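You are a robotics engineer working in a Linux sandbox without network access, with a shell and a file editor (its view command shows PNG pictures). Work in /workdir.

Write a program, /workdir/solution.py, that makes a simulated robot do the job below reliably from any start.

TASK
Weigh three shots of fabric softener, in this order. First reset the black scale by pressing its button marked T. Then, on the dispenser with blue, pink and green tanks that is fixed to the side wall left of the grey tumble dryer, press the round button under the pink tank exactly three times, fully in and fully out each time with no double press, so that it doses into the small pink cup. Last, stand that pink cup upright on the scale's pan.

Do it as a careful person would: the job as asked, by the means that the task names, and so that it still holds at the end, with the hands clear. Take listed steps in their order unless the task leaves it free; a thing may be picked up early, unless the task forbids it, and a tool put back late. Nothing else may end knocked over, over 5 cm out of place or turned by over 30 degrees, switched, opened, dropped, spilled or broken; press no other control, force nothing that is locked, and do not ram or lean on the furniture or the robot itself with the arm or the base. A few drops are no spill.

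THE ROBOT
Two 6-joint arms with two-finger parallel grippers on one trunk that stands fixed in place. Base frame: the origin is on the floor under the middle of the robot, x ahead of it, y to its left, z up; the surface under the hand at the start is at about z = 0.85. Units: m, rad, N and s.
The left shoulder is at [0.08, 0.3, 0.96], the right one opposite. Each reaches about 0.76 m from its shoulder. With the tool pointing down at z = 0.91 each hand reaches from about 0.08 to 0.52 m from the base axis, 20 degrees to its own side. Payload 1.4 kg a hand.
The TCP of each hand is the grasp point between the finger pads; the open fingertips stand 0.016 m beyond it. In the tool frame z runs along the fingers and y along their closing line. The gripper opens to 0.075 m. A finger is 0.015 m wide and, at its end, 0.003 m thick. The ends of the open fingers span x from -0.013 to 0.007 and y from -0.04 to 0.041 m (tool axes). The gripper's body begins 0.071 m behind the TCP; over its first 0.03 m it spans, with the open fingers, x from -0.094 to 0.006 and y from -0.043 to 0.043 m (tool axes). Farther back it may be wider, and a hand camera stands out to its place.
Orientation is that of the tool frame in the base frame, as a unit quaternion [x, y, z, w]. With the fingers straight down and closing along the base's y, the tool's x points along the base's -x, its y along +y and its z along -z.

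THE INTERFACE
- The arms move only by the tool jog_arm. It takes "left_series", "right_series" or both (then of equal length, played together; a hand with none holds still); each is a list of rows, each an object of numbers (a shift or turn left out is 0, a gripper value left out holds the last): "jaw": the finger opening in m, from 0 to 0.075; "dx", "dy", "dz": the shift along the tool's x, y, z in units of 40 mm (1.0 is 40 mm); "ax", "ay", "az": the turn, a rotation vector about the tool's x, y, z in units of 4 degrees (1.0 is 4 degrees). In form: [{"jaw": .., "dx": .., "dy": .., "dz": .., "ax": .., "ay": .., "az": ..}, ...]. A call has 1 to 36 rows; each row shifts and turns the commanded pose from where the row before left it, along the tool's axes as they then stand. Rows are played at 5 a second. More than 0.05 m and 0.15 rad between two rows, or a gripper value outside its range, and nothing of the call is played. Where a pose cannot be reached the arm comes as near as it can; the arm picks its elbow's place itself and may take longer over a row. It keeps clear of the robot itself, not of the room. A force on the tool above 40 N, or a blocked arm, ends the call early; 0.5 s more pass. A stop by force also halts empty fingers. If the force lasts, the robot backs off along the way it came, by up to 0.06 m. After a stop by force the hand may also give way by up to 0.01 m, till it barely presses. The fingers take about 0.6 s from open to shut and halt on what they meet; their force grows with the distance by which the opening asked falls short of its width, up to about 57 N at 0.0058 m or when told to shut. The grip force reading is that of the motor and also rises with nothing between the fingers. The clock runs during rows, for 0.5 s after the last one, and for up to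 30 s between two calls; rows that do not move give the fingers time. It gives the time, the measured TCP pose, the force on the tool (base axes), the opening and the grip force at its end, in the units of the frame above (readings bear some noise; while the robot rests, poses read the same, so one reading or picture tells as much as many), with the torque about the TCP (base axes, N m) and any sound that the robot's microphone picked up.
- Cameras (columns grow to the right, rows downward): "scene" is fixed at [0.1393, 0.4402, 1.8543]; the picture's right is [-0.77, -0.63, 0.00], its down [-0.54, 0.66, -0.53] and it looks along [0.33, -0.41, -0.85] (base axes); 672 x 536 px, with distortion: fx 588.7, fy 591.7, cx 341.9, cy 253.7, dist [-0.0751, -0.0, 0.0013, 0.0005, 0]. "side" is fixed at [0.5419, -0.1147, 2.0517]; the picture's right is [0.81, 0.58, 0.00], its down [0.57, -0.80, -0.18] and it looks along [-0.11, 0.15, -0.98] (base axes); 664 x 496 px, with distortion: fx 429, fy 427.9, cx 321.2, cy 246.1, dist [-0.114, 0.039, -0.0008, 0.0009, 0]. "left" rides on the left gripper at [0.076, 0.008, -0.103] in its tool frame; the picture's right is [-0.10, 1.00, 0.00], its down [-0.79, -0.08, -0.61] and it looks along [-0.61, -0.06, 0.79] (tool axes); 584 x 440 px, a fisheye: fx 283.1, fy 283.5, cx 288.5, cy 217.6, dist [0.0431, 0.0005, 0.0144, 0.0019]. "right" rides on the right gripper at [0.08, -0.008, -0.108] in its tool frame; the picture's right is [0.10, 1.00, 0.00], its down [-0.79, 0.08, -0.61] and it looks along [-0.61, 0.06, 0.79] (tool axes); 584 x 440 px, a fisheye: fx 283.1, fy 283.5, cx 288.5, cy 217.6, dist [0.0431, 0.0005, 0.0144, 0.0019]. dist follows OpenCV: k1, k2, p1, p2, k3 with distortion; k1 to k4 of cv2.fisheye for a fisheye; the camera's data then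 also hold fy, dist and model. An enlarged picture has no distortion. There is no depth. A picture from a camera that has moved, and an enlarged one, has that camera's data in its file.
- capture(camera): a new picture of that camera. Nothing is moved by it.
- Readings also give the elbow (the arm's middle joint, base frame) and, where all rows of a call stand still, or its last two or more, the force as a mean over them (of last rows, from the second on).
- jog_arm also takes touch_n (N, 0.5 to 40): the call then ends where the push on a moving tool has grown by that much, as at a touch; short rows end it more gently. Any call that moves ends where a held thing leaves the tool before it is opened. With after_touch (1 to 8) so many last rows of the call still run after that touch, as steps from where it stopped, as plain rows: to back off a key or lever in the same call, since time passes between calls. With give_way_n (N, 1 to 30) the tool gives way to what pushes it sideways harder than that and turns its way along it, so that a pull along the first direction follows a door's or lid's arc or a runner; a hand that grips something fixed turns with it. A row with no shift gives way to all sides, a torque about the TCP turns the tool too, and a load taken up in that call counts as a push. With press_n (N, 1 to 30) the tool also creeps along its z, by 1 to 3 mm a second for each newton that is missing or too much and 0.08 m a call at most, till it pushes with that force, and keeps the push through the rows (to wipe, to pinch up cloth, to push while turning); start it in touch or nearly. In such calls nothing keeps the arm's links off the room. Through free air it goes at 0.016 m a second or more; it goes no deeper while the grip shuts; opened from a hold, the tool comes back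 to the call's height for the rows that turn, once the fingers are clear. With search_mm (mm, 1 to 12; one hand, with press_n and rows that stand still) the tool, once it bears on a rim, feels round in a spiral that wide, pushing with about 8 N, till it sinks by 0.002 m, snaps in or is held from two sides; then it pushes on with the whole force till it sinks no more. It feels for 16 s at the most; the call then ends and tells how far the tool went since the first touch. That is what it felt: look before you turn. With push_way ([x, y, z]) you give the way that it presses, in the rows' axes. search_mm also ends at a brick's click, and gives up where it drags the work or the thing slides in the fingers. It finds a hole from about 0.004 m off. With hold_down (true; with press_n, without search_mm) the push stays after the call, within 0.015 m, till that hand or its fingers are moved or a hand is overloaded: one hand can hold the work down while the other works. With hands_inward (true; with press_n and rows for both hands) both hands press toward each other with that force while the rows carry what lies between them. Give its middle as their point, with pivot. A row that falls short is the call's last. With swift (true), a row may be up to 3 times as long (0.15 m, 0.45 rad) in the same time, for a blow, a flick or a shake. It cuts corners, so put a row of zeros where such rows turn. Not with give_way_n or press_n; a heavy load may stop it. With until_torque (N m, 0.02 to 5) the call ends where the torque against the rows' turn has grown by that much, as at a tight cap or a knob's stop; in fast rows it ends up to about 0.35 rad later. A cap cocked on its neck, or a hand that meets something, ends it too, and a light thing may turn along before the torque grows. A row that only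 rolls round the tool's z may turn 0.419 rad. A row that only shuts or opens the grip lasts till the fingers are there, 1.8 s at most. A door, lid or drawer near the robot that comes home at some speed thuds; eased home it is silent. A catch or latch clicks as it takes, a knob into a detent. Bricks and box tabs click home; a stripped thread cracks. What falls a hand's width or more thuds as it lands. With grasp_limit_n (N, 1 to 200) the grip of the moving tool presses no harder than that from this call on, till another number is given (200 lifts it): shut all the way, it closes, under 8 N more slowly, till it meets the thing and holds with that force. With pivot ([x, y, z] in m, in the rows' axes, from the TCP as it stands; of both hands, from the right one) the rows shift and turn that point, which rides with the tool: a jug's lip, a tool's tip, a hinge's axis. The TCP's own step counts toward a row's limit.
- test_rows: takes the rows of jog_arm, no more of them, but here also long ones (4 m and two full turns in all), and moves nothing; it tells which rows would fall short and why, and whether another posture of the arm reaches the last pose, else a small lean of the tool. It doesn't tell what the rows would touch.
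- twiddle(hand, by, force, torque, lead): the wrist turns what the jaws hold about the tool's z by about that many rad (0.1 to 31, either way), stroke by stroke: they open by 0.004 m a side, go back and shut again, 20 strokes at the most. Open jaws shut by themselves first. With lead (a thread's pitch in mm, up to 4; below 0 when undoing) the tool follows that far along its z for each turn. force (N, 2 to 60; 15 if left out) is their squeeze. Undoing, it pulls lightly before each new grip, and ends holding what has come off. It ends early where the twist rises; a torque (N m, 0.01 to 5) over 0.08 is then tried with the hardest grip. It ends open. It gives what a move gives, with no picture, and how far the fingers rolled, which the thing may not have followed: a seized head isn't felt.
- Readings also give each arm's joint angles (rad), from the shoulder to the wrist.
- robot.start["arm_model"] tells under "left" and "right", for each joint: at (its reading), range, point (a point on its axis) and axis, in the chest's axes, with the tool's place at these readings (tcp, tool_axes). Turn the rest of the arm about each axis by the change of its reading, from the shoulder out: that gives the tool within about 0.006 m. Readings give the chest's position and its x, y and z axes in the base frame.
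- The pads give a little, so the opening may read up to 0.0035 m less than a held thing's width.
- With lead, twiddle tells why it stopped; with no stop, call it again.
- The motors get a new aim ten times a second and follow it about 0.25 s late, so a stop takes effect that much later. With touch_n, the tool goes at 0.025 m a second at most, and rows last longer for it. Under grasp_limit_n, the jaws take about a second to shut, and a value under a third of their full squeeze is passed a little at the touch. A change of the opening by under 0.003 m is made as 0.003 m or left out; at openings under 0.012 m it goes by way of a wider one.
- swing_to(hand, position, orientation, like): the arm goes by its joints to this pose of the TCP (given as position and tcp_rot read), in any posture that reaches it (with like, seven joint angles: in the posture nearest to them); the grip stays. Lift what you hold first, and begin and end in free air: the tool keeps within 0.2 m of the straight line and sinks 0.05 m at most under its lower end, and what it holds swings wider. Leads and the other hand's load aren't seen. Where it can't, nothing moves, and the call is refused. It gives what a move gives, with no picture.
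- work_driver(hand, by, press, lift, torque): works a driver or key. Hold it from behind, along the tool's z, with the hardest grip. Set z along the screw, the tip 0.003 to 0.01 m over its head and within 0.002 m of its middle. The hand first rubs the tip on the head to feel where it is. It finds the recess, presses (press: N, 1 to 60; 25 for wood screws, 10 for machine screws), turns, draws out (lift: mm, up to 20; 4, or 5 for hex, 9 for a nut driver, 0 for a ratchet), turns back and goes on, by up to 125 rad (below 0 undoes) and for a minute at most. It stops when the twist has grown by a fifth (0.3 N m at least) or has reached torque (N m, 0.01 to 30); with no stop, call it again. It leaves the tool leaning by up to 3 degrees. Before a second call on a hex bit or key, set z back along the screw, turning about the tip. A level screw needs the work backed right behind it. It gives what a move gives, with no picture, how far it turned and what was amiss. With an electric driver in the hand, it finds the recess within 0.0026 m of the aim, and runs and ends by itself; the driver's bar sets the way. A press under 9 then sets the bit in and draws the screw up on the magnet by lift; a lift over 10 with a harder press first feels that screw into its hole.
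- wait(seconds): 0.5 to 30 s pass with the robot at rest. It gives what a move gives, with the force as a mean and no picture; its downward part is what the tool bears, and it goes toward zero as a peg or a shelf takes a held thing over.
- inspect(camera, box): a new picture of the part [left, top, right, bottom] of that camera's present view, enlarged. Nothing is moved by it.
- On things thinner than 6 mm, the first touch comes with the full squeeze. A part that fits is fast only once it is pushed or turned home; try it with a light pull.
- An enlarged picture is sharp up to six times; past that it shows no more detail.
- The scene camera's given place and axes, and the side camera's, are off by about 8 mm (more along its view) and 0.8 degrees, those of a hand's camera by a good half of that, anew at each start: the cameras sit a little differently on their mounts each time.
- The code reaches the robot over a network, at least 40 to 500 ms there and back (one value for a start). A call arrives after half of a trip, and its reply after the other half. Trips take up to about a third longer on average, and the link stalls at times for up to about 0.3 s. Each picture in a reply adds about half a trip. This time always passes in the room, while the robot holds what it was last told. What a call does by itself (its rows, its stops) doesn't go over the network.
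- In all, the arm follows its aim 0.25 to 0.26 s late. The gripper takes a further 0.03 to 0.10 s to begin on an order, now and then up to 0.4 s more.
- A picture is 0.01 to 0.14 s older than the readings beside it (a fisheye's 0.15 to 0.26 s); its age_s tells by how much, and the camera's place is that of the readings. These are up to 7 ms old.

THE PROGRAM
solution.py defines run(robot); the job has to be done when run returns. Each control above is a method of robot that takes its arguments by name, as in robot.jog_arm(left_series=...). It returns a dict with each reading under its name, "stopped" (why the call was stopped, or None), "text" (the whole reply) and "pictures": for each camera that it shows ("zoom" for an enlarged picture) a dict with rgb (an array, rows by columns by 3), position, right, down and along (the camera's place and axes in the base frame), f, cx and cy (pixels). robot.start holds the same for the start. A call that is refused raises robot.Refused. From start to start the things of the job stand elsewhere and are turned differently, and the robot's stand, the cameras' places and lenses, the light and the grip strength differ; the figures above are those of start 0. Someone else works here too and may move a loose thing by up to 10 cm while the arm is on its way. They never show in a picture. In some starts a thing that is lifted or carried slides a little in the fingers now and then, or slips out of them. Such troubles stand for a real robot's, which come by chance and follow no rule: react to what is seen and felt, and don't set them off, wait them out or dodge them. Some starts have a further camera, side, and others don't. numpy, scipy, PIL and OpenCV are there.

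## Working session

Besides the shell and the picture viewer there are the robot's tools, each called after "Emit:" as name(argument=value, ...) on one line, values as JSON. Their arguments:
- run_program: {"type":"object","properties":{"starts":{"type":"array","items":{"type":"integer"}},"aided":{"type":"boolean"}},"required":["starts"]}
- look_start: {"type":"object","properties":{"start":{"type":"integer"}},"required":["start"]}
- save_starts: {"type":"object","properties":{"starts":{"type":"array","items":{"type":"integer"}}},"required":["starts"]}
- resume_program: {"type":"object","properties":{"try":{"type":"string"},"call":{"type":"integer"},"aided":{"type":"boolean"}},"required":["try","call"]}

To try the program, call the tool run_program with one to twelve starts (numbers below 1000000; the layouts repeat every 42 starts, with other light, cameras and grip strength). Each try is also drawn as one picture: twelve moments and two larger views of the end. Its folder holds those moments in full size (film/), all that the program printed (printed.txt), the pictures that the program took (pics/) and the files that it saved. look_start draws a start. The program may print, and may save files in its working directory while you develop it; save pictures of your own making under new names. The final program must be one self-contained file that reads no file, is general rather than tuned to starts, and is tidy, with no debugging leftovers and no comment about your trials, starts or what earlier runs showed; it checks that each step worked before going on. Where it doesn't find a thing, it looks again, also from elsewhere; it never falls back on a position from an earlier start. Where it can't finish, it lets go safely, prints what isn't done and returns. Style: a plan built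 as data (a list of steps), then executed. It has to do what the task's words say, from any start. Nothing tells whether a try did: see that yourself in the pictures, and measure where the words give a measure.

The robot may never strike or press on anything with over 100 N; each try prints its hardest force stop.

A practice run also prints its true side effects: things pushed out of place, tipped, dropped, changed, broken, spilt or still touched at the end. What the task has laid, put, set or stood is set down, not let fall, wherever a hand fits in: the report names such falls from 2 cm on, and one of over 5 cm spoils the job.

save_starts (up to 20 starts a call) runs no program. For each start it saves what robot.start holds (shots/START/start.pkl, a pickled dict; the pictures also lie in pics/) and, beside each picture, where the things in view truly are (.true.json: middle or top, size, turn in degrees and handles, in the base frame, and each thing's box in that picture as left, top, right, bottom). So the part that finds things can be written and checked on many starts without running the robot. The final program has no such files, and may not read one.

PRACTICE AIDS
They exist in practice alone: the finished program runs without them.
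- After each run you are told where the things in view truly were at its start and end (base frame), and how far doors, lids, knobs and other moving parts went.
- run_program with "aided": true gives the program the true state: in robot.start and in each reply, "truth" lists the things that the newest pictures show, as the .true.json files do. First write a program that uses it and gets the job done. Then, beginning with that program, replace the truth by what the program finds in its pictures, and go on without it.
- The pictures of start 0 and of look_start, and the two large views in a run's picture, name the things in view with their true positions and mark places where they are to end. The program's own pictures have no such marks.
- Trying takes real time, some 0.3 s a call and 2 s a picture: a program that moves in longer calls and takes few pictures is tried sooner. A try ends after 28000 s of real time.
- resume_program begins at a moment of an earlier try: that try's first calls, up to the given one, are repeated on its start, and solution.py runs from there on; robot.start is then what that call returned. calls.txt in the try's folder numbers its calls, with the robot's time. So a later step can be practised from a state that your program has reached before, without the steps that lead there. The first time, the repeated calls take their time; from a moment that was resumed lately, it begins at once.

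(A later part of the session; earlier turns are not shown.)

Emit:
run_program(starts=[31,15,4,5], aided=true)

```text
start 31: the program ran to its end; ended at 213 s after 139 calls; force stops 0; side effects: none; picture: runs/010_start31/film.png
truly, at the start (base frame, m): powder scale tare button middle [0.473, -0.296, 0.869], slid to -0.0 (shut 0.0, open 0.002); softener dispenser button middle [0.487, 0.233, 1.172], slid to -0.0 (shut 0.0, open 0.005); softener cup middle [0.501, 0.246, 1.03], turned -135.0 degrees; powder scale pan top [0.585, -0.331, 0.868], turned -135.0 degrees; washing machine soap drawer middle [0.094, -0.722, 0.77], slid to 0.0 (shut 0.0, open 0.2); tumble dryer program dial middle [0.333, -0.326, 0.776], turned to 0.0 degrees (shut 0.0, open 315.0); laundry capsule middle [0.085, -0.764, 0.859], turned -135.0 degrees; powder cup middle [0.594, -0.537, 0.88], turned -135.0 degrees; detergent dispenser button middle [0.427, 0.293, 1.172], slid to -0.0 (shut 0.0, open 0.005); laundry capsule middle [0.06, -0.817, 0.859], turned -115.0 degrees; hand vacuum middle [0.651, -0.65, 0.926], turned -135.0 degrees; hand vacuum power button middle [0.594, -0.707, 1.002], slid to -0.0 (shut 0.0, open 0.002); dehumidifier button middle [0.163, 0.332, 0.563], slid to -0.0 (shut 0.0, open 0.003); dehumidifier plug middle [0.26, 0.571, 0.7], turned -45.0 degrees; soap dispenser button middle [0.547, 0.173, 1.172], slid to -0.0 (shut 0.0, open 0.005); powder scale middle [0.573, -0.318, 0.859], turned -135.0 degrees
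truly, at the end (base frame, m): powder scale tare button middle [0.473, -0.296, 0.869], slid to -0.0 (shut 0.0, open 0.002); softener dispenser button middle [0.487, 0.233, 1.172], slid to -0.0 (shut 0.0, open 0.005); softener cup middle [0.593, -0.33, 0.898], turned 134.0 degrees; powder scale pan top [0.585, -0.331, 0.868], turned -135.0 degrees; detergent dispenser button middle [0.427, 0.293, 1.172], slid to -0.0 (shut 0.0, open 0.005); soap dispenser button middle [0.547, 0.173, 1.172], slid to -0.0 (shut 0.0, open 0.005); powder scale middle [0.573, -0.318, 0.859], turned -135.0 degrees; tumble dryer program dial middle [0.333, -0.326, 0.776], turned to 0.0 degrees (shut 0.0, open 315.0); tumble dryer water tank middle [0.521, -0.254, 0.768], slid to 0.0 (shut 0.0, open 0.2); tumble dryer power button middle [0.229, -0.441, 0.76], slid to -0.0 (shut 0.0, open 0.002); powder cup middle [0.594, -0.537, 0.88], turned -135.0 degrees
truly, parts that move: powder scale tare button slides from 0 (shut) to 2 (open) mm: -0 at the start, -0 to 2 on the way, -0 at the end; softener dispenser button slides from 0 (shut) to 5 (open) mm: -0 at the start, -0 to 5 on the way, -0 at the end; washing machine soap drawer slides from 0 (shut) to 200 (open) mm: 0 at the start, 0 to 0 on the way, 0 at the end; tumble dryer program dial turns from 0 (shut) to 315 (open) degrees: 0 at the start, 0 to 0 on the way, 0 at the end; detergent dispenser button slides from 0 (shut) to 5 (open) mm: -0 at the start, -0 to -0 on the way, -0 at the end; hand vacuum power button slides from 0 (shut) to 2 (open) mm: -0 at the start, -0 to -0 on the way, -0 at the end; dehumidifier button slides from 0 (shut) to 3 (open) mm: -0 at the start, -0 to -0 on the way, -0 at the end; soap dispenser button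 slides from 0 (shut) to 5 (open) mm: -0 at the start, -0 to -0 on the way, -0 at the end
Done: the scale is reset, three shots are dosed and the cup stands on the pan.

start 15: the program ran to its end; ended at 183 s after 143 calls; force stops 0; side effects: none; picture: runs/010_start15/film.png
truly, at the start (base frame, m): powder scale tare button middle [0.579, -0.12, 0.869], slid to -0.0 (shut 0.0, open 0.002); softener dispenser button middle [0.593, 0.409, 1.172], slid to -0.0 (shut 0.0, open 0.005); softener cup middle [0.607, 0.423, 1.03], turned -135.0 degrees; powder scale pan top [0.692, -0.154, 0.868], turned -135.0 degrees; tumble dryer power button middle [0.335, -0.264, 0.76], slid to -0.0 (shut 0.0, open 0.002); tumble dryer start button middle [0.261, -0.338, 0.76], slid to -0.0 (shut 0.0, open 0.002); tumble dryer program dial middle [0.439, -0.149, 0.776], turned to 0.0 degrees (shut 0.0, open 315.0); powder cup middle [0.7, -0.361, 0.88], turned -135.0 degrees; powder scale middle [0.679, -0.141, 0.859], turned -135.0 degrees; washing machine soap drawer middle [0.2, -0.546, 0.77], slid to 0.0 (shut 0.0, open 0.2); tumble dryer water tank middle [0.627, -0.078, 0.768], slid to 0.0 (shut 0.0, open 0.2); detergent dispenser button middle [0.533, 0.47, 1.172], slid to -0.0 (shut 0.0, open 0.005); soap dispenser button middle [0.653, 0.349, 1.172], slid to -0.0 (shut 0.0, open 0.005); hand vacuum middle [0.757, -0.473, 0.926], turned -135.0 degrees; hand vacuum power button middle [0.701, -0.53, 1.002], slid to -0.0 (shut 0.0, open 0.002); dehumidifier button middle [0.269, 0.509, 0.563], slid to -0.0 (shut 0.0, open 0.003)
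truly, at the end (base frame, m): powder scale tare button middle [0.579, -0.119, 0.869], slid to -0.0 (shut 0.0, open 0.002); softener dispenser button middle [0.593, 0.409, 1.172], slid to -0.0 (shut 0.0, open 0.005); softener cup middle [0.7, -0.151, 0.898], turned 131.0 degrees; powder scale pan top [0.692, -0.154, 0.868], turned -135.0 degrees; tumble dryer power button middle [0.335, -0.264, 0.76], slid to -0.0 (shut 0.0, open 0.002); tumble dryer start button middle [0.261, -0.338, 0.76], slid to -0.0 (shut 0.0, open 0.002); detergent dispenser button middle [0.533, 0.47, 1.172], slid to -0.0 (shut 0.0, open 0.005); tumble dryer program dial middle [0.439, -0.149, 0.776], turned to 0.0 degrees (shut 0.0, open 315.0); soap dispenser button middle [0.653, 0.349, 1.172], slid to -0.0 (shut 0.0, open 0.005); powder cup middle [0.7, -0.361, 0.88], turned -135.0 degrees; laundry capsule middle [0.191, -0.587, 0.859], turned -135.0 degrees; hand vacuum power button middle [0.701, -0.53, 1.002], slid to -0.0 (shut 0.0, open 0.002); powder scale middle [0.679, -0.141, 0.859], turned -135.0 degrees; washing machine soap drawer middle [0.2, -0.546, 0.77], slid to 0.0 (shut 0.0, open 0.2)
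truly, parts that move: powder scale tare button slides from 0 (shut) to 2 (open) mm: -0 at the start, -0 to 2 on the way, -0 at the end; softener dispenser button slides from 0 (shut) to 5 (open) mm: -0 at the start, -0 to 5 on the way, -0 at the end; tumble dryer power button slides from 0 (shut) to 2 (open) mm: -0 at the start, -0 to -0 on the way, -0 at the end; tumble dryer start button slides from 0 (shut) to 2 (open) mm: -0 at the start, -0 to -0 on the way, -0 at the end; tumble dryer program dial turns from 0 (shut) to 315 (open) degrees: 0 at the start, 0 to 0 on the way, 0 at the end; washing machine soap drawer slides from 0 (shut) to 200 (open) mm: 0 at the start, 0 to 0 on the way, 0 at the end; tumble dryer water tank slides from 0 (shut) to 200 (open) mm: 0 at the start, 0 to 0 on the way, 0 at the end; detergent dispenser button slides from 0 (shut) to 5 (open) mm: -0 at the start, -0 to -0 on the way, -0 at the end
Done: the scale is reset, three shots are dosed and the cup stands on the pan.

start 4: the program ran to its end; ended at 197 s after 142 calls; force stops 0; side effects: none; picture: runs/010_start4/film.png
truly, at the start (base frame, m): powder scale tare button middle [0.544, -0.226, 0.869], slid to -0.0 (shut 0.0, open 0.002); softener dispenser button middle [0.558, 0.303, 1.172], slid to -0.0 (shut 0.0, open 0.005); softener cup middle [0.571, 0.317, 1.03], turned -135.0 degrees; powder scale pan top [0.656, -0.26, 0.868], turned -135.0 degrees; tumble dryer program dial middle [0.403, -0.255, 0.776], turned to 0.0 degrees (shut 0.0, open 315.0); tumble dryer power button middle [0.3, -0.37, 0.76], slid to -0.0 (shut 0.0, open 0.002); powder scale middle [0.643, -0.247, 0.859], turned -135.0 degrees; tumble dryer start button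 middle [0.225, -0.445, 0.76], slid to -0.0 (shut 0.0, open 0.002); tumble dryer water tank middle [0.592, -0.184, 0.768], slid to 0.0 (shut 0.0, open 0.2); powder cup middle [0.665, -0.467, 0.88], turned -135.0 degrees; dehumidifier button middle [0.233, 0.403, 0.563], slid to -0.0 (shut 0.0, open 0.003); detergent dispenser button middle [0.498, 0.363, 1.172], slid to -0.0 (shut 0.0, open 0.005); dehumidifier plug middle [0.331, 0.642, 0.7], turned -45.0 degrees; hand vacuum middle [0.722, -0.579, 0.926], turned -135.0 degrees; soap dispenser button middle [0.618, 0.243, 1.172], slid to -0.0 (shut 0.0, open 0.005); washing machine soap drawer middle [0.164, -0.652, 0.77], slid to 0.0 (shut 0.0, open 0.2)
truly, at the end (base frame, m): powder scale tare button middle [0.544, -0.226, 0.869], slid to -0.0 (shut 0.0, open 0.002); softener dispenser button middle [0.558, 0.303, 1.172], slid to -0.0 (shut 0.0, open 0.005); softener cup middle [0.66, -0.258, 0.898], turned 134.0 degrees; powder scale pan top [0.656, -0.26, 0.868], turned -135.0 degrees; detergent dispenser button middle [0.498, 0.363, 1.172], slid to -0.0 (shut 0.0, open 0.005); soap dispenser button middle [0.618, 0.243, 1.172], slid to -0.0 (shut 0.0, open 0.005); tumble dryer program dial middle [0.403, -0.255, 0.776], turned to 0.0 degrees (shut 0.0, open 315.0); tumble dryer power button middle [0.3, -0.37, 0.76], slid to -0.0 (shut 0.0, open 0.002); powder scale middle [0.643, -0.247, 0.859], turned -135.0 degrees; tumble dryer start button middle [0.225, -0.445, 0.76], slid to -0.0 (shut 0.0, open 0.002); powder cup middle [0.665, -0.467, 0.88], turned -135.0 degrees; tumble dryer water tank middle [0.592, -0.184, 0.768], slid to 0.0 (shut 0.0, open 0.2)
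truly, parts that move: powder scale tare button slides from 0 (shut) to 2 (open) mm: -0 at the start, -0 to 2 on the way, -0 at the end; softener dispenser button slides from 0 (shut) to 5 (open) mm: -0 at the start, -0 to 5 on the way, -0 at the end; tumble dryer program dial turns from 0 (shut) to 315 (open) degrees: 0 at the start, 0 to 0 on the way, 0 at the end; tumble dryer power button slides from 0 (shut) to 2 (open) mm: -0 at the start, -0 to -0 on the way, -0 at the end; tumble dryer start button slides from 0 (shut) to 2 (open) mm: -0 at the start, -0 to -0 on the way, -0 at the end; tumble dryer water tank slides from 0 (shut) to 200 (open) mm: 0 at the start, 0 to 0 on the way, 0 at the end; dehumidifier button slides from 0 (shut) to 3 (open) mm: -0 at the start, -0 to -0 on the way, -0 at the end; detergent dispenser button slides from 0 (shut) to 5 (open) mm: -0 at the start, -0 to -0 on the way, -0 at the end
Done: the scale is reset, three shots are dosed and the cup stands on the pan.

start 5: the program ran to its end; ended at 202 s after 144 calls; force stops 0; side effects: none; picture: runs/010_start5/film.png
truly, at the start (base frame, m): powder scale tare button middle [0.544, -0.226, 0.869], slid to -0.0 (shut 0.0, open 0.002); softener dispenser button middle [0.558, 0.303, 1.172], slid to -0.0 (shut 0.0, open 0.005); softener cup middle [0.571, 0.317, 1.03], turned -135.0 degrees; powder scale pan top [0.656, -0.26, 0.868], turned -135.0 degrees; tumble dryer program dial middle [0.403, -0.255, 0.776], turned to 0.0 degrees (shut 0.0, open 315.0); tumble dryer power button middle [0.3, -0.37, 0.76], slid to -0.0 (shut 0.0, open 0.002); powder scale middle [0.643, -0.247, 0.859], turned -135.0 degrees; tumble dryer water tank middle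 [0.592, -0.184, 0.768], slid to 0.0 (shut 0.0, open 0.2); powder cup middle [0.665, -0.467, 0.88], turned -135.0 degrees; detergent dispenser button middle [0.498, 0.363, 1.172], slid to -0.0 (shut 0.0, open 0.005); dehumidifier button middle [0.233, 0.403, 0.563], slid to -0.0 (shut 0.0, open 0.003); dehumidifier plug middle [0.331, 0.642, 0.7], turned -45.0 degrees; hand vacuum middle [0.722, -0.579, 0.926], turned -135.0 degrees; soap dispenser button middle [0.618, 0.243, 1.172], slid to -0.0 (shut 0.0, open 0.005); washing machine soap drawer middle [0.164, -0.652, 0.77], slid to 0.0 (shut 0.0, open 0.2); tumble dryer door middle [0.404, -0.266, 0.442], turned to 0.0 degrees (shut 0.0, open 130.0)
truly, at the end (base frame, m): powder scale tare button middle [0.544, -0.226, 0.869], slid to -0.0 (shut 0.0, open 0.002); softener dispenser button middle [0.558, 0.303, 1.172], slid to -0.0 (shut 0.0, open 0.005); softener cup middle [0.661, -0.258, 0.898], turned 134.0 degrees; powder scale pan top [0.656, -0.26, 0.868], turned -135.0 degrees; detergent dispenser button middle [0.498, 0.363, 1.172], slid to -0.0 (shut 0.0, open 0.005); soap dispenser button middle [0.618, 0.243, 1.172], slid to -0.0 (shut 0.0, open 0.005); tumble dryer program dial middle [0.403, -0.255, 0.776], turned to 0.0 degrees (shut 0.0, open 315.0); tumble dryer power button middle [0.3, -0.37, 0.76], slid to -0.0 (shut 0.0, open 0.002); powder scale middle [0.643, -0.247, 0.859], turned -135.0 degrees; tumble dryer start button middle [0.225, -0.445, 0.76], slid to -0.0 (shut 0.0, open 0.002); powder cup middle [0.665, -0.467, 0.88], turned -135.0 degrees; tumble dryer water tank middle [0.592, -0.184, 0.768], slid to 0.0 (shut 0.0, open 0.2)
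truly, parts that move: powder scale tare button slides from 0 (shut) to 2 (open) mm: -0 at the start, -0 to 2 on the way, -0 at the end; softener dispenser button slides from 0 (shut) to 5 (open) mm: -0 at the start, -0 to 5 on the way, -0 at the end; tumble dryer program dial turns from 0 (shut) to 315 (open) degrees: 0 at the start, 0 to 0 on the way, 0 at the end; tumble dryer power button slides from 0 (shut) to 2 (open) mm: -0 at the start, -0 to -0 on the way, -0 at the end; tumble dryer water tank slides from 0 (shut) to 200 (open) mm: 0 at the start, 0 to 0 on the way, 0 at the end; detergent dispenser button slides from 0 (shut) to 5 (open) mm: -0 at the start, -0 to -0 on the way, -0 at the end; dehumidifier button slides from 0 (shut) to 3 (open) mm: -0 at the start, -0 to -0 on the way, -0 at the end; soap dispenser button slides from 0 (shut) to 5 (open) mm: -0 at the start, -0 to -0 on the way, -0 at the end
Done: the scale is reset, three shots are dosed and the cup stands on the pan.
```

```bash
cd /workdir && python3 summ.py 010; wc -l src/*.py; cat build.sh
```

```text
010_start4 142 calls Done: the scale is reset, three shots are dosed and the cup 
   calib ['right True 0.9528301886792453 [1.7 3. 4.4]', 'left True 0.9150943396226415 [ 5.9 0.9 -5.3]'] spots ['[0.19, 0.17, 0.21, 0.15, 0.23, 0.25]']
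   push ['True 1 tip [ 1.3 0.4 -1.9] d 1.9 F 10', 'True 1 tip [4.8 3.8 0.2] d 6.1 F 17', 'True 1 tip [ 4.3 3.9 -0.8] d 5.8 F 17', 'True 1 tip [ 4.6 3.4 -0. ] d 5.7 F 16']
   hold ['[0. 0.1 1.5] lean [-0.2 0.6]', '[-0.8 -0.1 0.2] lean [-0.3 -0.5]', '[ 0.1 -0. 0.1] lean [ 0. -1.1]'] pan ['[-1.4 -0.3 2.8] True'] spout 0.6
   min {'pink cup': [0.83, 0.95], 'scale': [0.89, 0.71], 'dispenser': [0.77, 0.84]} elbow 0.932
010_start5 144 calls Done: the scale is reset, three shots are dosed and the cup 
   calib ['right True 1.0 [-9.8 -2.1 4.4]', 'left True 0.9811320754716981 [ 3.2 -3.2 -3.4]'] spots ['[0.19, 0.17, 0.21, 0.15, 0.23, 0.25]']
   push ['True 1 tip [-0.1 0.1 -1.4] d 1.4 F 8', 'True 1 tip [4.4 2.5 0.1] d 4.9 F 16', 'True 1 tip [ 2.7 4.3 -0.6] d 4.9 F 16', 'True 1 tip [ 4. 3.8 -0.1] d 5.5 F 17']
   hold ['[ 0.8 -0. 1.9] lean [-0. 0.1]', '[-0.7 0.4 0.5] lean [0.3 0.8]', '[0. 0.1 0. ] lean [ 0.5 -0.3]'] pan ['[-2. 0.7 3.1] True'] spout 0.5
   min {'pink cup': [0.9, 0.95], 'scale': [0.9, 0.69], 'dispenser': [0.74, 0.86]} elbow 1.018
010_start15 143 calls Done: the scale is reset, three shots are dosed and the cup 
   calib ['right True 1.0 [-1.4 -4.3 -1.7]', 'left True 1.0 [ 3.1 -1.9 0.9]'] spots ['[0.19, 0.17, 0.21, 0.15, 0.23, 0.25]']
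   push ['True 1 tip [ 1.6 0.6 -1.9] d 1.9 F 10', 'True 1 tip [ 3.5 3.6 -0.4] d 5.0 F 15', 'True 1 tip [3.8 3.5 1.3] d 5.1 F 16', 'True 1 tip [ 3.5 4.7 -0.7] d 5.9 F 18']
   hold ['[-1.4 -1.3 1.5] lean [0.5 2.7]', '[-0.8 -2.7 0.6] lean [-1.9 -1. ]', '[ 0.1 -0.2 0.1] lean [-1.3 -1.4]'] pan ['[-4.9 2. 2.5] True'] spout 0.5
   min {'pink cup': [0.89, 0.95], 'scale': [0.89, 0.75], 'dispenser': [0.76, 0.81]} elbow 0.894
010_start31 139 calls Done: the scale is reset, three shots are dosed and the cup 
   calib ['right True 1.0 [0.3 1. 5.9]', 'left True 0.9622641509433962 [3.6 7.5 4.9]'] spots ['[0.19, 0.17, 0.21, 0.15, 0.23, 0.25]']
   push ['True 1 tip [ 1.4 0.1 -2.1] d 2.1 F 13', 'True 1 tip [ 4.3 3. -1.6] d 5.1 F 18', 'True 1 tip [ 3.8 3.7 -3.2] d 5.3 F 17', 'True 1 tip [ 3.4 3.5 -5.5] d 4.8 F 15']
   hold ['[1.6 0.2 1.8] lean [-1.1 -0.4]', '[-0.7 0.2 -0.2] lean [-0.2 -0. ]', '[ 0.1 -0. 0.3] lean [ 0.3 -0.6]'] pan ['[-2.6 2.3 3. ] True'] spout 1.1
   min {'pink cup': [0.86, 0.95], 'scale': [0.87, 0.74], 'dispenser': [0.76, 0.85]} elbow 0.806
  101 src/dev.py
  523 src/p1.py
  158 src/p2.py
  378 src/p3.py
 1160 total
#!/bin/sh
cd /workdir
if [ "$1" = final ]; then cat src/p1.py src/p2.py src/p3.py > solution.py; else cat src/p1.py src/p2.py src/p3.py src/dev.py > solution.py; fi
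python3 -c "import solution" && wc -l solution.py
```

```bash
cd /workdir && cat src/p1.py
```

```text
"""Tare the scale, dose three shots of softener into the pink cup, stand the cup on the scale.

Things are found by fitting their shapes to the hand cameras' pictures. Neither arm reaches both
the dispenser and the scale, so the left hand stands the cup on the dryer for the right hand.
"""
from collections import namedtuple
from contextlib import suppress
from itertools import product

import cv2
import numpy as np
from scipy.optimize import least_squares
from scipy.spatial.transform import Rotation

UP = np.array([0.0, 0.0, 1.0])


class Trouble(Exception):
    """A step could not be done."""


# ---------------------------------------------------------------- geometry

def length(v):
    return np.linalg.norm(v, axis=-1)


def unit(v):
    return v / (length(v)[..., None] + 1e-12)


def flat(v):
    return np.asarray(v) * [1, 1, 0]


def bearing(v):
    return np.degrees(np.arctan2(v[..., 1], v[..., 0]))


def heading(degrees):
    a = np.radians(degrees)
    return np.stack([np.cos(a), np.sin(a), np.zeros_like(a)], -1)


def turn(rotvec):
    return Rotation.from_rotvec(rotvec).as_matrix()


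def rotvec(matrix):
    return Rotation.from_matrix(matrix).as_rotvec()


def yawed(degrees):
    return turn(np.radians(degrees)[..., None] * UP)


def pointing(yaw, pitch):
    """Tool axes for fingers that point along yaw, pitch degrees downward, and close level."""
    z = heading(yaw) * np.cos(np.radians(pitch)) - UP * np.sin(np.radians(pitch))
    y = heading(yaw + 90)
    return np.column_stack([np.cross(y, z), y, z])


def grid(xs, ys, zs):
    return np.stack(np.meshgrid(xs, ys, zs), -1).reshape(-1, 3).astype(float)


class Pose:
    """A place t with axes R; calling it turns own coordinates into base coordinates."""

    def __init__(self, t, R):
        self.t, self.R = np.array(t, float), np.array(R, float)

    def __call__(self, points):
        return np.asarray(points) @ self.R.T + self.t

    def local(self, points):
        return (points - self.t) @ self.R

    def __matmul__(self, other):
        return Pose(self(other.t), self.R @ other.R)

    def inverse(self):
        return Pose(-self.t @ self.R, self.R.T)

    def moved(self, shift, spin=(0, 0, 0)):
        return Pose(self.t + shift, turn(spin) @ self.R)

    def lean(self):
        """The rotation vector that takes the vertical to this pose's z axis."""
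        return np.cross(UP, self.R[:, 2])


def upright(place):
    return Pose(place, np.eye(3))


# ---------------------------------------------------------------- pictures

def camera_of(picture):
    u, _, vt = np.linalg.svd(np.array([picture[k] for k in ("right", "down", "along")]).T)
    return Pose(picture["position"], u @ vt)


class View:
    """One picture with its camera model and a mask of the pixels that show the room."""

    def __init__(self, picture, camera):
        self.camera = camera
        self.focal = np.array([picture["f"], picture.get("fy", picture["f"])])
        self.middle = np.array([picture["cx"], picture["cy"]])
        self.fisheye = picture.get("model") == "fisheye"
        self.dist = np.array(picture.get("dist", np.zeros(5)), float)
        rgb = cv2.GaussianBlur(picture["rgb"].astype(np.float32), (0, 0), 0.8)
        self.clear = cv2.erode((rgb.max(2) > 6).astype(np.uint8), np.ones((5, 5)), borderValue=0)
        log = np.log(rgb[self.clear > 0] + 8)
        rgb[..., 1] *= np.exp(np.median(log @ PINK))
        self.rgb = rgb
        self.log = np.log(cv2.GaussianBlur(rgb, (0, 0), 1.0) + 8)

    @property
    def eye(self):
        return self.camera.t

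    def _pixels(self, q):
        if self.fisheye:
            r = np.hypot(q[..., 0], q[..., 1]) + 1e-12
            a = np.arctan2(r, q[..., 2])
            m = q[..., :2] * (a * np.polyval(np.r_[self.dist[::-1], 1], a * a) / r)[..., None]
        else:
            x, y = np.moveaxis(q[..., :2] / np.maximum(q[..., 2:], 1e-6), -1, 0)
            k1, k2, p1, p2, k3 = self.dist
            r2 = np.minimum(x * x + y * y, 2.0)
            gain = np.polyval([k3, k2, k1, 1], r2)
            m = np.stack([x * gain + 2 * p1 * x * y + p2 * (r2 + 2 * x * x),
                          y * gain + 2 * p2 * x * y + p1 * (r2 + 2 * y * y)], -1)
        return m * self.focal + self.middle

    def project(self, points):
        return self._pixels(self.camera.local(points))

    def rays(self, pixels):
        m = (pixels - self.middle) / self.focal
        for _ in range(20):
            r = length(m)[:, None] + 1e-12
            q = np.c_[m * np.sin(r) / r, np.cos(r)] if self.fisheye else np.c_[m, np.ones(len(m))]
            m = m + 0.7 * (pixels - self._pixels(q)) / self.focal
        return unit(q) @ self.camera.R.T

    def hide(self, points, margin=4):
        """Mask the convex body that has these corner points."""
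        hull = self.project(trace(silhouette(points, self.eye), 0.004))
        hull = [np.clip(hull, -5000, 5000).astype(np.int32)]
        cv2.fillPoly(self.clear, hull, 0)
        cv2.polylines(self.clear, hull, True, 0, 2 * margin)

    def sample(self, image, pixels):
        """The image's values at an array of rows of pixels, and whether they show the room."""
        where = np.clip(pixels, -9, 9999).astype(np.float32)
        return (cv2.remap(image, where, None, cv2.INTER_LINEAR),
                cv2.remap(self.clear, where, None, cv2.INTER_NEAREST) > 0)


# ---------------------------------------------------------------- shapes

# Weights on red, green and blue.
LIGHT = np.array([1, 1, 1]) / 3
PINK = np.array([0.5, -1, 0.5])
BLUE = np.array([-0.5, 0, 0.5])


def trace(corners, step):
    """Points at even steps along a line through the corners."""
    corners = np.asarray(corners, float)
    way = np.r_[0, np.cumsum(length(np.diff(corners, axis=0)))]
    at = np.linspace(0, way[-1], max(3, int(way[-1] / step) + 1))
    return np.column_stack([np.interp(at, way, c) for c in corners.T])


def ring(half_x, half_y, radius, z):
    """A level closed outline: a rectangle with round corners, or a circle."""
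    way = heading(np.arange(5, 366, 10.0))
    return np.sign(way) * [half_x - radius, half_y - radius, 0] + radius * way + z * UP


def silhouette(points, eye):
    """The closed line along which the convex body of these points is seen to end."""
    along = unit(points.mean(0) - eye)
    across = np.linalg.svd(along[None])[2][1:]
    rays = points - eye
    seen = rays @ across.T / np.maximum(rays @ along, 1e-3)[:, None]
    order = cv2.convexHull(seen.astype(np.float32), returnPoints=False)[:, 0]
    return points[np.r_[order, order[0]]]


def outline(points, eye, colour, step):
    """The silhouette of a convex body as (line, inner point, colour)."""
    return trace(silhouette(points, eye), step), points.mean(0), colour


def sides(corners, colour, step):
    """The edges of a flat patch, less its corners, as (line, inner point, colour)."""
    corners = np.asarray(corners, float)
    return [(trace([a + 0.15 * (b - a), b + 0.15 * (a - b)], step), corners.mean(0), colour)
            for a, b in zip(corners, np.roll(corners, -1, 0))]


def painted(*patches):
    """Points and their values from (points, value) pairs; each pair weighs the same."""
    return (np.vstack([p for p, _ in patches]),
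            np.vstack([np.tile(v, (len(p), 1)) for p, v in patches]),
            np.hstack([np.full(len(p), 1 / len(p)) for p, _ in patches]))


def unhidden(line, eye, boxes):
    """Which points of the line are seen from the eye past these boxes (pairs of opposite corners)."""
    crossings = (boxes[:, :, None] - eye) / (line - eye + 1e-12)
    enter, leave = crossings.min(1).max(2), crossings.max(1).min(2)
    return ~((enter < leave) & (enter > 0) & (enter < 1)).any(0)


class Shape:
    """What is known of a thing's looks, in its own frame.

    edges(eye): its lines as (points, a point inside, the colour that rises inward)
    blocks: boxes that hide some of these lines
    paint: points with their values in the colour channels
    cue(view), anchor: a picture that is high at the anchor
    roam: how far from an expected place it is sought; slack: see fit
    """
    round = False
    blocks = np.zeros((0, 2, 3))


class Dispenser(Shape):
    """Origin on the face of the pink tank's button; x to the green tank, y into the wall."""
    name = "the dispenser"
    roam = 0.024
    slack = [0.03, 0.03, 0.03, 0.05, 0.05, 0.15]
    CUP_PLACE = np.array([0.0, 0.022, -0.172])
    TANKS = {-0.085: (0.05, 0.45), 0.0: (0.28, -0.07), 0.085: (-0.22, -0.06)}  # x: pink, blue
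    TRAY = grid([-0.133, 0.133], [-0.034, 0.0876], [-0.183, -0.172])
    TANK = np.vstack([ring(0.035, 0.033, 0.01, z) + [0, 0.0415, 0] for z in (0.035, 0.158)])
    PUMP = np.vstack([ring(0.0383 - inset, 0.037 - inset, 0.0076 - inset, z) + [0, 0.0435, 0]
                      for inset, z in ((0.007, -0.036), (0.002, -0.0337), (0, -0.0285),
                                       (0, 0.0265), (0.002, 0.0318), (0.007, 0.034))])
    BUTTON = ring(0.0185, 0.0185, 0.0185, 0)[:, [0, 2, 1]]
    LABEL = grid([-0.028, 0.028], 0.0085, [0.0985, 0.119])[[0, 2, 3, 1]]
    blocks = np.array([[[x - 0.033, 0.012, -0.033], [x + 0.033, 0.075, 0.155]] for x in TANKS])
    anchor = np.array([0.0, 0.008, 0.085])
    channels = np.array([PINK, BLUE])
    paint = painted(
        *[(grid(x + np.array([-0.026, 0, 0.026]), 0.008, [0.045, 0.065, 0.088, 0.13, 0.15]), hue)
          for x, hue in TANKS.items()],
        (grid(np.linspace(-0.11, 0.11, 9), 0.006, [-0.025, 0.0, 0.026]), (0, -0.02)),
        (grid(np.linspace(-0.11, 0.11, 9), 0.006, 0.17), (0, -0.03)),
        (grid([-0.1, -0.085, -0.07, -0.015, 0, 0.015, 0.07, 0.085, 0.1], 0.008, 0.109), (0, 0)))

    @staticmethod
    def cue(view):
        return view.log @ PINK

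    def edges(self, eye):
        either = [LIGHT, -LIGHT]
        found = [outline(self.TRAY, eye, either, 0.008)]
        found += [(trace(grid(x, 0.0876, [-0.16, -0.05]), 0.008), np.array([0, 0.0876, -0.1]), either)
                  for x in (-0.135, 0.135)]
        for x, (pink, blue) in self.TANKS.items():
            hue, shift = 1.5 * unit(pink * PINK + 2 * blue * BLUE), np.array([x, 0, 0])
            found += [outline(self.TANK + shift, eye, hue, 0.006),
                      outline(self.PUMP + shift, eye, either, 0.005),
                      outline(self.BUTTON + shift, eye, either, 0.004)]
            found += sides(self.LABEL + shift, -hue, 0.005)
        return found


class Scale(Shape):
    """Origin in the middle of its top; x to the right of its display, y away from it."""
    name = "the scale"
    roam = 0.12
    slack = [0.03, 0.03, 0.02, 0.05, 0.05, 0.15]
    HALF = np.array([0.085, 0.11])
    HEIGHT = 0.018
    BUTTON = np.array([0.055, -0.085, 0.003])
    PAN = np.array([0.0, 0.018, 0.0])
    PAN_PLAY = np.array([0.046, 0.044, 0.012])  # how far off its middle the cup's foot may be
    DISPLAY = grid([-0.031, 0.03], [-0.0983, -0.0736], 0)[[0, 1, 3, 2]]
    body = np.vstack([ring(*HALF, 0.02, -0.001), ring(*HALF, 0.02, -0.005)])
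    anchor = np.array([0.0, -0.085, 0.0])
    channels = np.array([LIGHT, 4 * PINK])
    paint = painted(
        (grid([-0.026, -0.02, 0.02, 0.026], [-0.093, -0.085, -0.077], 0), (1.1, -0.3)),
        (np.vstack([grid([-0.04, 0.04], [-0.093, -0.077], 0),
                    grid([-0.025, 0, 0.025], [-0.104, -0.064], 0)]), (0, 0)),
        (np.vstack([trace(ring(0.075, 0.1, 0.02, 0), 0.03), grid([-0.03, 0.03], [-0.02, 0.05], 0)]),
         (0, 0)),
        (trace(ring(0.108, 0.133, 0.04, -0.009), 0.03), (0.8, 0)))

    @staticmethod
    def cue(view):
        light = (view.log @ LIGHT).astype(np.float32)
        above = cv2.morphologyEx(light, cv2.MORPH_TOPHAT, np.ones((45, 45)))
        return np.minimum(above / 4, -3 * (view.log @ PINK))

    def edges(self, eye):
        return [outline(self.body, eye, -LIGHT, 0.007)] + sides(self.DISPLAY, LIGHT, 0.003)


class Cup(Shape):
    """Origin in the middle of its foot."""
    name = "the pink cup"
    round = True
    roam = 0.12
    slack = [0.02, 0.02, 0.008, 0.03, 0.03, 0.001]
    HEIGHT = 0.06
    body = np.vstack([ring(0.024, 0.024, 0.024, 0), ring(0.029, 0.029, 0.029, HEIGHT)])
    anchor = UP * HEIGHT / 2
    channels = np.array([PINK])
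    paint = painted(
        (grid([-0.022, -0.01, 0.01, 0.022], 0, [0.012, 0.025, 0.04, 0.054]), 0.22),
        (grid([-0.04, -0.032, 0.032, 0.04], 0, [0.012, 0.025, 0.04, 0.054]), 0))

    def edges(self, eye):
        return [outline(self.body, eye, [2 * PINK, -0.4 * LIGHT], 0.003)]


class Fingers(Shape):
    """The gripper at one opening, in the tool frame."""
    TIP = np.array([0.005, 0.0, 0.016])
    # One finger's corners: tip, knee and shoulder on its outer side, then three on its inner side.
    CORNERS = np.array([[0.0084, 0.0019, 0.0140], [0.0085, 0.0067, -0.0138], [0.0080, 0.0236, -0.0540],
                        [0.0054, 0.0005, 0.0165], [-0.0052, 0.0002, 0.0154], [-0.0325, 0.0005, -0.0192]])
    ROOT = grid([0.009, -0.085], [0.0, 0.026], -0.066)
    BODY = grid([0.009, -0.094], [-0.044, 0.044], [-0.064, -0.14])

    def __init__(self, gap):
        self.pair = [(np.vstack([self.CORNERS, self.ROOT]) + [0, gap / 2, 0]) * [1, side, 1]
                     for side in (1, -1)]

    def solids(self):
        return [self.BODY] + [f[part] for f in self.pair for part in ([0, 1, 3, 4, 5], np.r_[1, 2, 5:10])]

    def edges(self, eye):
        return [(trace([f[a] + 0.1 * (f[b] - f[a]), f[b] + 0.1 * (f[a] - f[b])], 0.002),
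                 f[[0, 1, 3, 4] if a in (0, 3) else [1, 2, 5]].mean(0), -LIGHT)
                for f in self.pair for a, b in ((0, 1), (1, 2), (3, 4), (4, 5))]


DISPENSER, SCALE, CUP = Dispenser(), Scale(), Cup()


# ---------------------------------------------------------------- finding shapes

def likeness(view, shape, places, axes):
    """For each of these poses, how well the picture's colours agree with the shape's (1 at best)."""
    points, wanted, weight = shape.paint
    if shape.round:
        axes = yawed(bearing(places - view.eye) - 90)
    seen, clear = view.sample(view.log, view.project(points @ axes.transpose(0, 2, 1) + places[:, None]))
    w = (clear * weight / weight.sum())[..., None]
    share = w.sum(1, keepdims=True) + 1e-9
    a, b = seen @ shape.channels.T, wanted
    if shape.round:
        a = np.clip(a, 0, 0.4)
    else:
        a, b = (v - (w * v).sum(1, keepdims=True) / share for v in (a, b))
    ab, aa, bb = ((w * v).sum((1, 2)) for v in (a * b, a * a, b * b))
    return 2 * ab / (aa + bb + 1e-9) * np.minimum(1, share[:, 0, 0] / 0.4)


def guesses_around(pose, shape):
    """Rows of x, y, z and yaw that cover where the shape may have been moved to from this pose."""
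    span = np.arange(-shape.roam, shape.roam + 1e-6, 0.006 if shape.round else 0.012)
    places = pose.t + grid(span, span, 0)
    yaws = bearing(pose.R[:, 0]) + np.array([0] if shape.round else [-30, -15, 0, 15, 30])
    return np.vstack([np.c_[places, np.full(len(places), yaw)] for yaw in yaws])


def guesses_from_blobs(view, shape):
    """Places and yaws that would put the shape's anchor on a blob of its colour."""
    cue, spots = shape.cue(view) * view.clear, []
    for level in (0.08, 0.16):
        _, _, stats, middles = cv2.connectedComponentsWithStats((cue > level).astype(np.uint8))
        largest = 1 + np.argsort(-stats[1:, cv2.CC_STAT_AREA])[:14]
        spots += list(middles[largest])
    anchors = view.eye + (view.rays(np.reshape(spots, (-1, 2)))[:, None]
                          * np.geomspace(0.13, 2.4, 26)[:, None]).reshape(-1, 3)
    anchors = anchors[(anchors[:, 2] > 0.6) & (anchors[:, 2] < 1.6)
                      & (length(flat(anchors)) < 1.2)]
    return np.vstack([np.c_[anchors - yawed(yaw) @ shape.anchor, np.full(len(anchors), yaw)]
                      for yaw in np.arange(0.0, 360, 15)])


def search(view, shape, guesses):
    """The pose with the best likeness, found from the guesses by shrinking random steps."""
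    def ranked(rows):
        return rows[np.argsort(-likeness(view, shape, rows[:, :3], yawed(rows[:, 3])))]

    chance = np.random.default_rng(0)
    for size, keep in ((1, 40), (0.8, 30), (0.6, 20), (0.4, 12), (0.3, 8), (0.2, 5), (0.1, 3)):
        best = ranked(guesses)[:keep]
        near = np.repeat(best, 40, 0)
        noise = size * chance.normal(size=(len(near), 5))
        anchor = near[:, :3] + yawed(near[:, 3]) @ shape.anchor
        anchor += 0.006 * noise[:, :3] + 0.05 * noise[:, 4:] * (anchor - view.eye)
        yaw = near[:, 3] + 10 * noise[:, 3]
        tried = np.c_[anchor - yawed(yaw) @ shape.anchor, yaw]
        if shape.round:
            tried[:, 2] = near[:, 2]
        guesses = np.vstack([best, tried])
    best = ranked(guesses)[0]
    return Pose(best[:3], yawed(best[3]))


def match_edges(view, shape, pose, reach):
    """Seek each visible edge point of the shape across its line, within reach pixels."""
    points, pixels, normals, colours = [], [], [], []
    eye = pose.local(view.eye)
    for line, inner, colour in shape.edges(eye):
        at = view.project(pose(line))
        normal = unit(np.gradient(at, axis=0))[:, ::-1] * [1, -1]
        inward = view.project(pose(line + 0.02 * (inner - line))) - at
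        points.append(line)
        pixels.append(at)
        normals.append(normal * np.sign((normal * inward).sum(1, keepdims=True)))
        colours.append(np.broadcast_to(colour, (len(line), 2, 3)))
    points, pixels, normals, colours = map(np.vstack, (points, pixels, normals, colours))
    steps = np.arange(-reach - 1, reach + 1.1, 0.5)
    rgb, clear = view.sample(view.rgb, pixels[:, None] + steps[:, None] * normals[:, None])
    rise = ((rgb[:, 4:] - rgb[:, :-4]) @ colours.transpose(0, 2, 1)).max(2) * (clear[:, 4:] & clear[:, :-4])
    steps = steps[2:-2]
    peak = (rise * np.exp(-0.5 * (steps / reach) ** 2)).argmax(1)
    lobe = np.maximum(rise, 0) ** 3 * (np.abs(steps - steps[peak, None]) <= 1.5)
    offset = lobe @ steps / (lobe.sum(1) + 1e-9)
    strength = rise[np.arange(len(rise)), peak]
    shown = clear[:, clear.shape[1] // 2] & unhidden(points, eye, shape.blocks)
    return points[shown], (pixels + offset[:, None] * normals)[shown], normals[shown], strength[shown]


def fit(view, shape, start, slack, level=True):
    """Fit the shape's edges to the picture. slack: how far each of three shifts and three turns
    may plausibly go. Gives the pose and the share of visible edge points that agree with it."""
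    x, agree = np.zeros(6), 0.0
    rest = np.r_[0, 0, 0, -start.lean() * level]
    stiffness = np.diag(4 / np.square(slack))
    for reach in (10, 10, 6, 4, 3, 3):
        points, found, normals, strength = match_edges(view, shape, start.moved(x[:3], x[3:]), reach)
        if len(points) < 25:
            return start, 0.0

        def misses(x):
            return ((view.project(start.moved(x[:3], x[3:])(points)) - found) * normals).sum(1)

        for _ in range(4):
            miss = misses(x)
            slope = np.column_stack([misses(x + e) - miss for e in 1e-5 * np.eye(6)]) / 1e-5
            weight = np.clip(strength / 20, 0, 1) ** 2 / (1 + (4 * miss / reach) ** 2)
            x = x - np.linalg.solve(slope.T * weight @ slope + stiffness,
                                    slope.T * weight @ miss + stiffness @ (x - rest))
        agree = np.mean((np.abs(misses(x)) < 1.3) & (strength > 6))
    return start.moved(x[:3], x[3:]), agree


def rough_poses(view, shape, expected):
    """Poses to fit from: the expected one, the likeliest around it, the likeliest anywhere."""
    if expected:
        yield expected
        yield search(view, shape, guesses_around(expected, shape))
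    if not shape.round and len(guesses := guesses_from_blobs(view, shape)):
        yield search(view, shape, guesses)


def locate(view, shape, expected=None):
    """The shape's pose as the picture shows it, or None."""
    best, best_mark = None, 0.0
    for start in rough_poses(view, shape, expected):
        pose, agree = fit(view, shape, start, shape.slack)
        like = likeness(view, shape, pose.t[None], pose.R[None])[0]
        if agree > 0.5 and like > 0.45 and agree + like > best_mark:
            best, best_mark = pose, agree + like
        if best_mark > 1.6:
            break
    return best


def top_view(view, scale, points):
    """Colours of the top that the scale stands on, under these points of the scale's frame."""
    log, clear = view.sample(view.log, view.project(scale(flat(points) - Scale.HEIGHT * UP)))
    return log, clear & (np.abs(points[..., :2]) > Scale.HALF + [0.025, 0.02]).any(-1)


def front_edge(view, scale):
    """The front edge of the top that the scale stands on, as a pose in the scale's frame:
    origin on the edge, x along it to the right, y inward. None if no edge shows."""
    along, out = np.meshgrid(np.arange(-0.04, 0.3, 0.005), np.arange(0.1, 0.34, 0.002))
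    marks, yaws = [], np.arange(-40, 40.1, 1.5)
    for yaw in yaws:
        log, clear = top_view(view, scale, along[..., None] * heading(yaw) - out[..., None] * heading(yaw + 90))
        both = clear[4:] & clear[:-4]
        step = np.minimum(length(log[4:] - log[:-4]), 0.6)
        marks.append((step * both).sum(1) / np.maximum(both.sum(1), 20))
    marks = np.array(marks)
    if marks.max() < 0.3:
        return None
    best = marks.max(1).argmax()
    nearest = np.argmax(marks[best] > 0.5 * marks.max())
    return Pose(-out[nearest + 3, 0] * heading(yaws[best] + 90) - Scale.HEIGHT * UP, yawed(yaws[best]))


def bare_spots(view, scale):
    """Places near the front edge of the scale's top where nothing but that top shows."""
    edge = front_edge(view, scale)
    if not edge:
        return []
    log, clear = top_view(view, scale, edge(grid(np.arange(0, 0.2, 0.005), [0.015, 0.03, 0.045], 0))[None])
    colour, spots = np.median(log[clear], axis=0), []
    patch = grid(*[np.linspace(-0.035, 0.035, 9)] * 2, 0)
    for along in (0.19, 0.17, 0.21, 0.15, 0.23, 0.25, -0.15, -0.17):
        spot = edge([along, 0.058, 0])
        (log,), clear = top_view(view, scale, (spot + patch)[None])
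        if clear.all() and np.ptp(log @ LIGHT) < 0.5 and np.abs((log - colour) @ np.c_[PINK, BLUE]).max() < 0.06:
            spots.append(scale(spot))
    return spots
```

```bash
cd /workdir && cat src/p2.py
```

```text
# ---------------------------------------------------------------- arms

OPEN = 0.075
GRIP_FORCE = 12
ELBOW = 3
EASY_BEND, LEAST_BEND = 0.85, 0.55  # of the elbow; a straighter arm is unsteady


class Arm:
    """One arm with its gripper and camera.

    tool is where the hand is and aim where it is told to be. Both take in the skew: the turn
    between the hand as the motors read it and as its pictures of level things show it.
    """

    def __init__(self, robot, side):
        self.robot, self.side = robot, side
        self.model = {key: np.array(value, float) for key, value in robot.start["arm_model"][side].items()}
        self.chest = Pose(robot.start["chest position"], np.transpose(robot.start["chest axes"]))
        self.base = flat(self.chest(self.model["point"][0]))
        self.skew = np.eye(3)
        self._read(robot.start)
        self.aim = self.tool
        self.mount = self.tool.inverse() @ camera_of(robot.start["pictures"][side])
        self.held = None  # the held cup's pose in the tool frame
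        self.trail = []   # the aims since the cup was lifted

    def _read(self, reply):
        self.tool = Pose(reply[self.side + "_position"],
                         Rotation.from_quat(reply[self.side + "_tcp_rot"]).as_matrix() @ self.skew)
        self.gap = reply[self.side + "_finger_gap"]

    def azimuth(self, point):
        return float(bearing(point - self.base))

    def around(self, azimuth, radius, height, pitch):
        """A tool pose given in cylinder coordinates about the arm's first joint."""
        return Pose(self.base + radius * heading(azimuth) + height * UP, pointing(azimuth, pitch))

    def _tool_at(self, angles):
        tcp, axes = self.model["tcp"], self.model["tool_axes"].T
        spins = turn(unit(self.model["axis"]) * (angles - self.model["at"])[:, None])
        for spin, point in zip(spins[::-1], self.model["point"][::-1]):
            tcp, axes = point + spin @ (tcp - point), spin @ axes
        return self.chest @ Pose(tcp, axes @ self.skew)

    def reaches(self, *poses, bend=LEAST_BEND):
        """Whether the arm gets to all these poses with something to spare at each joint."""
        low, high = (self.model["range"] + [0.07, -0.07]).T
        low[ELBOW] = bend
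        free = high > low
        bounds = low[free], high[free]
        angles = self.model["at"].copy()

        def error(x, pose):
            angles[free] = x
            at = self._tool_at(angles)
            return np.r_[at.t - pose.t, 0.2 * rotvec(at.R @ pose.R.T)]

        return all(length(least_squares(error, np.clip(angles[free], *bounds), bounds=bounds,
                                        max_nfev=40, args=[pose]).fun) < 0.001 for pose in poses)

    def first_reached(self, routes, what):
        for bend, route in product((EASY_BEND, LEAST_BEND), routes):
            if self.reaches(*route, bend=bend):
                return route
        raise Trouble(f"the {self.side} arm does not reach {what}")

    def grips(self):
        """Whether the fingers stand a cup's width apart."""
        return 0.045 < self.gap < 0.066

    def _play(self, rows, **options):
        """Play rows; gives whether a click was heard."""
        reply = self.robot.jog_arm(**{self.side + "_series": rows}, **options)
        self._read(reply)
        if reply["stopped"] or "short by" in reply["text"]:
            self.aim = self.tool
            raise Trouble(f"the {self.side} arm stopped ({reply['stopped'] or 'out of reach'})")
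        return "click" in reply["text"]

    def command(self, aim, pace=0.03, rest=0):
        """Lead the aim along a straight line, pace metres a row, then rest for so many rows.
        Gives whether a click was heard."""
        first, last = self.aim.R @ self.skew.T, aim.R @ self.skew.T
        shift, spin = aim.t - self.aim.t, rotvec(first.T @ last)
        count = int(max(1, np.ceil(length(shift) / pace), np.ceil(length(spin) / 0.11)))
        rows = []
        for k in range(count):
            values = np.r_[shift @ first @ turn(spin * k / count) / 0.04, np.degrees(spin) / 4] / count
            rows.append(dict(zip(("dx", "dy", "dz", "ax", "ay", "az"), values.tolist())))
        rows += [{}] * rest
        self.aim = aim
        clicks = [self._play(rows[k:k + 36]) for k in range(0, len(rows), 36)]
        if self.held and not self.grips():
            raise Trouble(f"the cup left the {self.side} hand")
        return any(clicks)

    def go(self, pose, pace=0.03):
        self.command(pose, pace, rest=1)
        if self.held:
            self.trail.append(pose)

    def settle(self, pose, pace=0.02, within=0.003):
        """Go to a pose, and make up for the joints' sag and friction by the readings."""
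        self.go(pose, pace)
        gain, last = 0.8, np.zeros(3)
        for _ in range(5):
            miss = pose.t - self.tool.t
            if length(miss) < within:
                return
            gain, last = gain / 2 if miss @ last < 0 else gain, miss
            self.command(self.aim.moved(gain * miss), pace, rest=1)
        if length(pose.t - self.tool.t) > 0.012:
            raise Trouble(f"the {self.side} hand does not get where it should")

    def withdraw(self):
        back = self.aim.moved(-0.08 * self.aim.R[:, 2] + 0.01 * UP)
        if self.reaches(back):
            self.go(back, 0.015)

    def jaws(self, gap):
        if abs(gap - self.gap) > 0.003:
            self._play([{"jaw": gap}], grasp_limit_n=GRIP_FORCE)

    def _picture(self):
        return View(self.robot.capture(camera=self.side)["pictures"][self.side], self.tool @ self.mount)

    def look(self, with_cup=False):
        """A picture from the hand, less the gripper and what it holds."""
        view = self._picture()
        for solid in Fingers(self.gap).solids():
            view.hide(self.tool(solid))
        if self.held and not with_cup:
            view.hide(self.tool(self.held(CUP.body)), 10)
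        return view

    def level(self, view, pose):
        """Correct the skew and the view by the lean that a level thing shows; gives its level pose."""
        in_tool = self.tool.inverse() @ pose
        change = self.tool.R.T @ turn(-pose.lean()) @ self.tool.R
        self.skew = self.skew @ change
        self.tool, self.aim = (Pose(p.t, p.R @ change) for p in (self.tool, self.aim))
        view.camera = self.tool @ self.mount
        return self.tool @ in_tool

    def calibrate(self):
        """Tell where the camera sits from how it sees the open fingers; gives whether that worked."""
        self.jaws(OPEN)
        view, fingers, slack = self._picture(), Fingers(self.gap), [0.01] * 3 + [0.0005] * 3
        fits = [fit(view, fingers, self.tool @ upright(shift), slack, level=False)
                for shift in grid([-0.007, 0, 0.007], [-0.005, 0, 0.005], 0)]
        pose, agree = max(fits, key=lambda found: found[1])
        if agree > 0.75:
            self.mount = pose.inverse() @ view.camera
        return agree > 0.75
```

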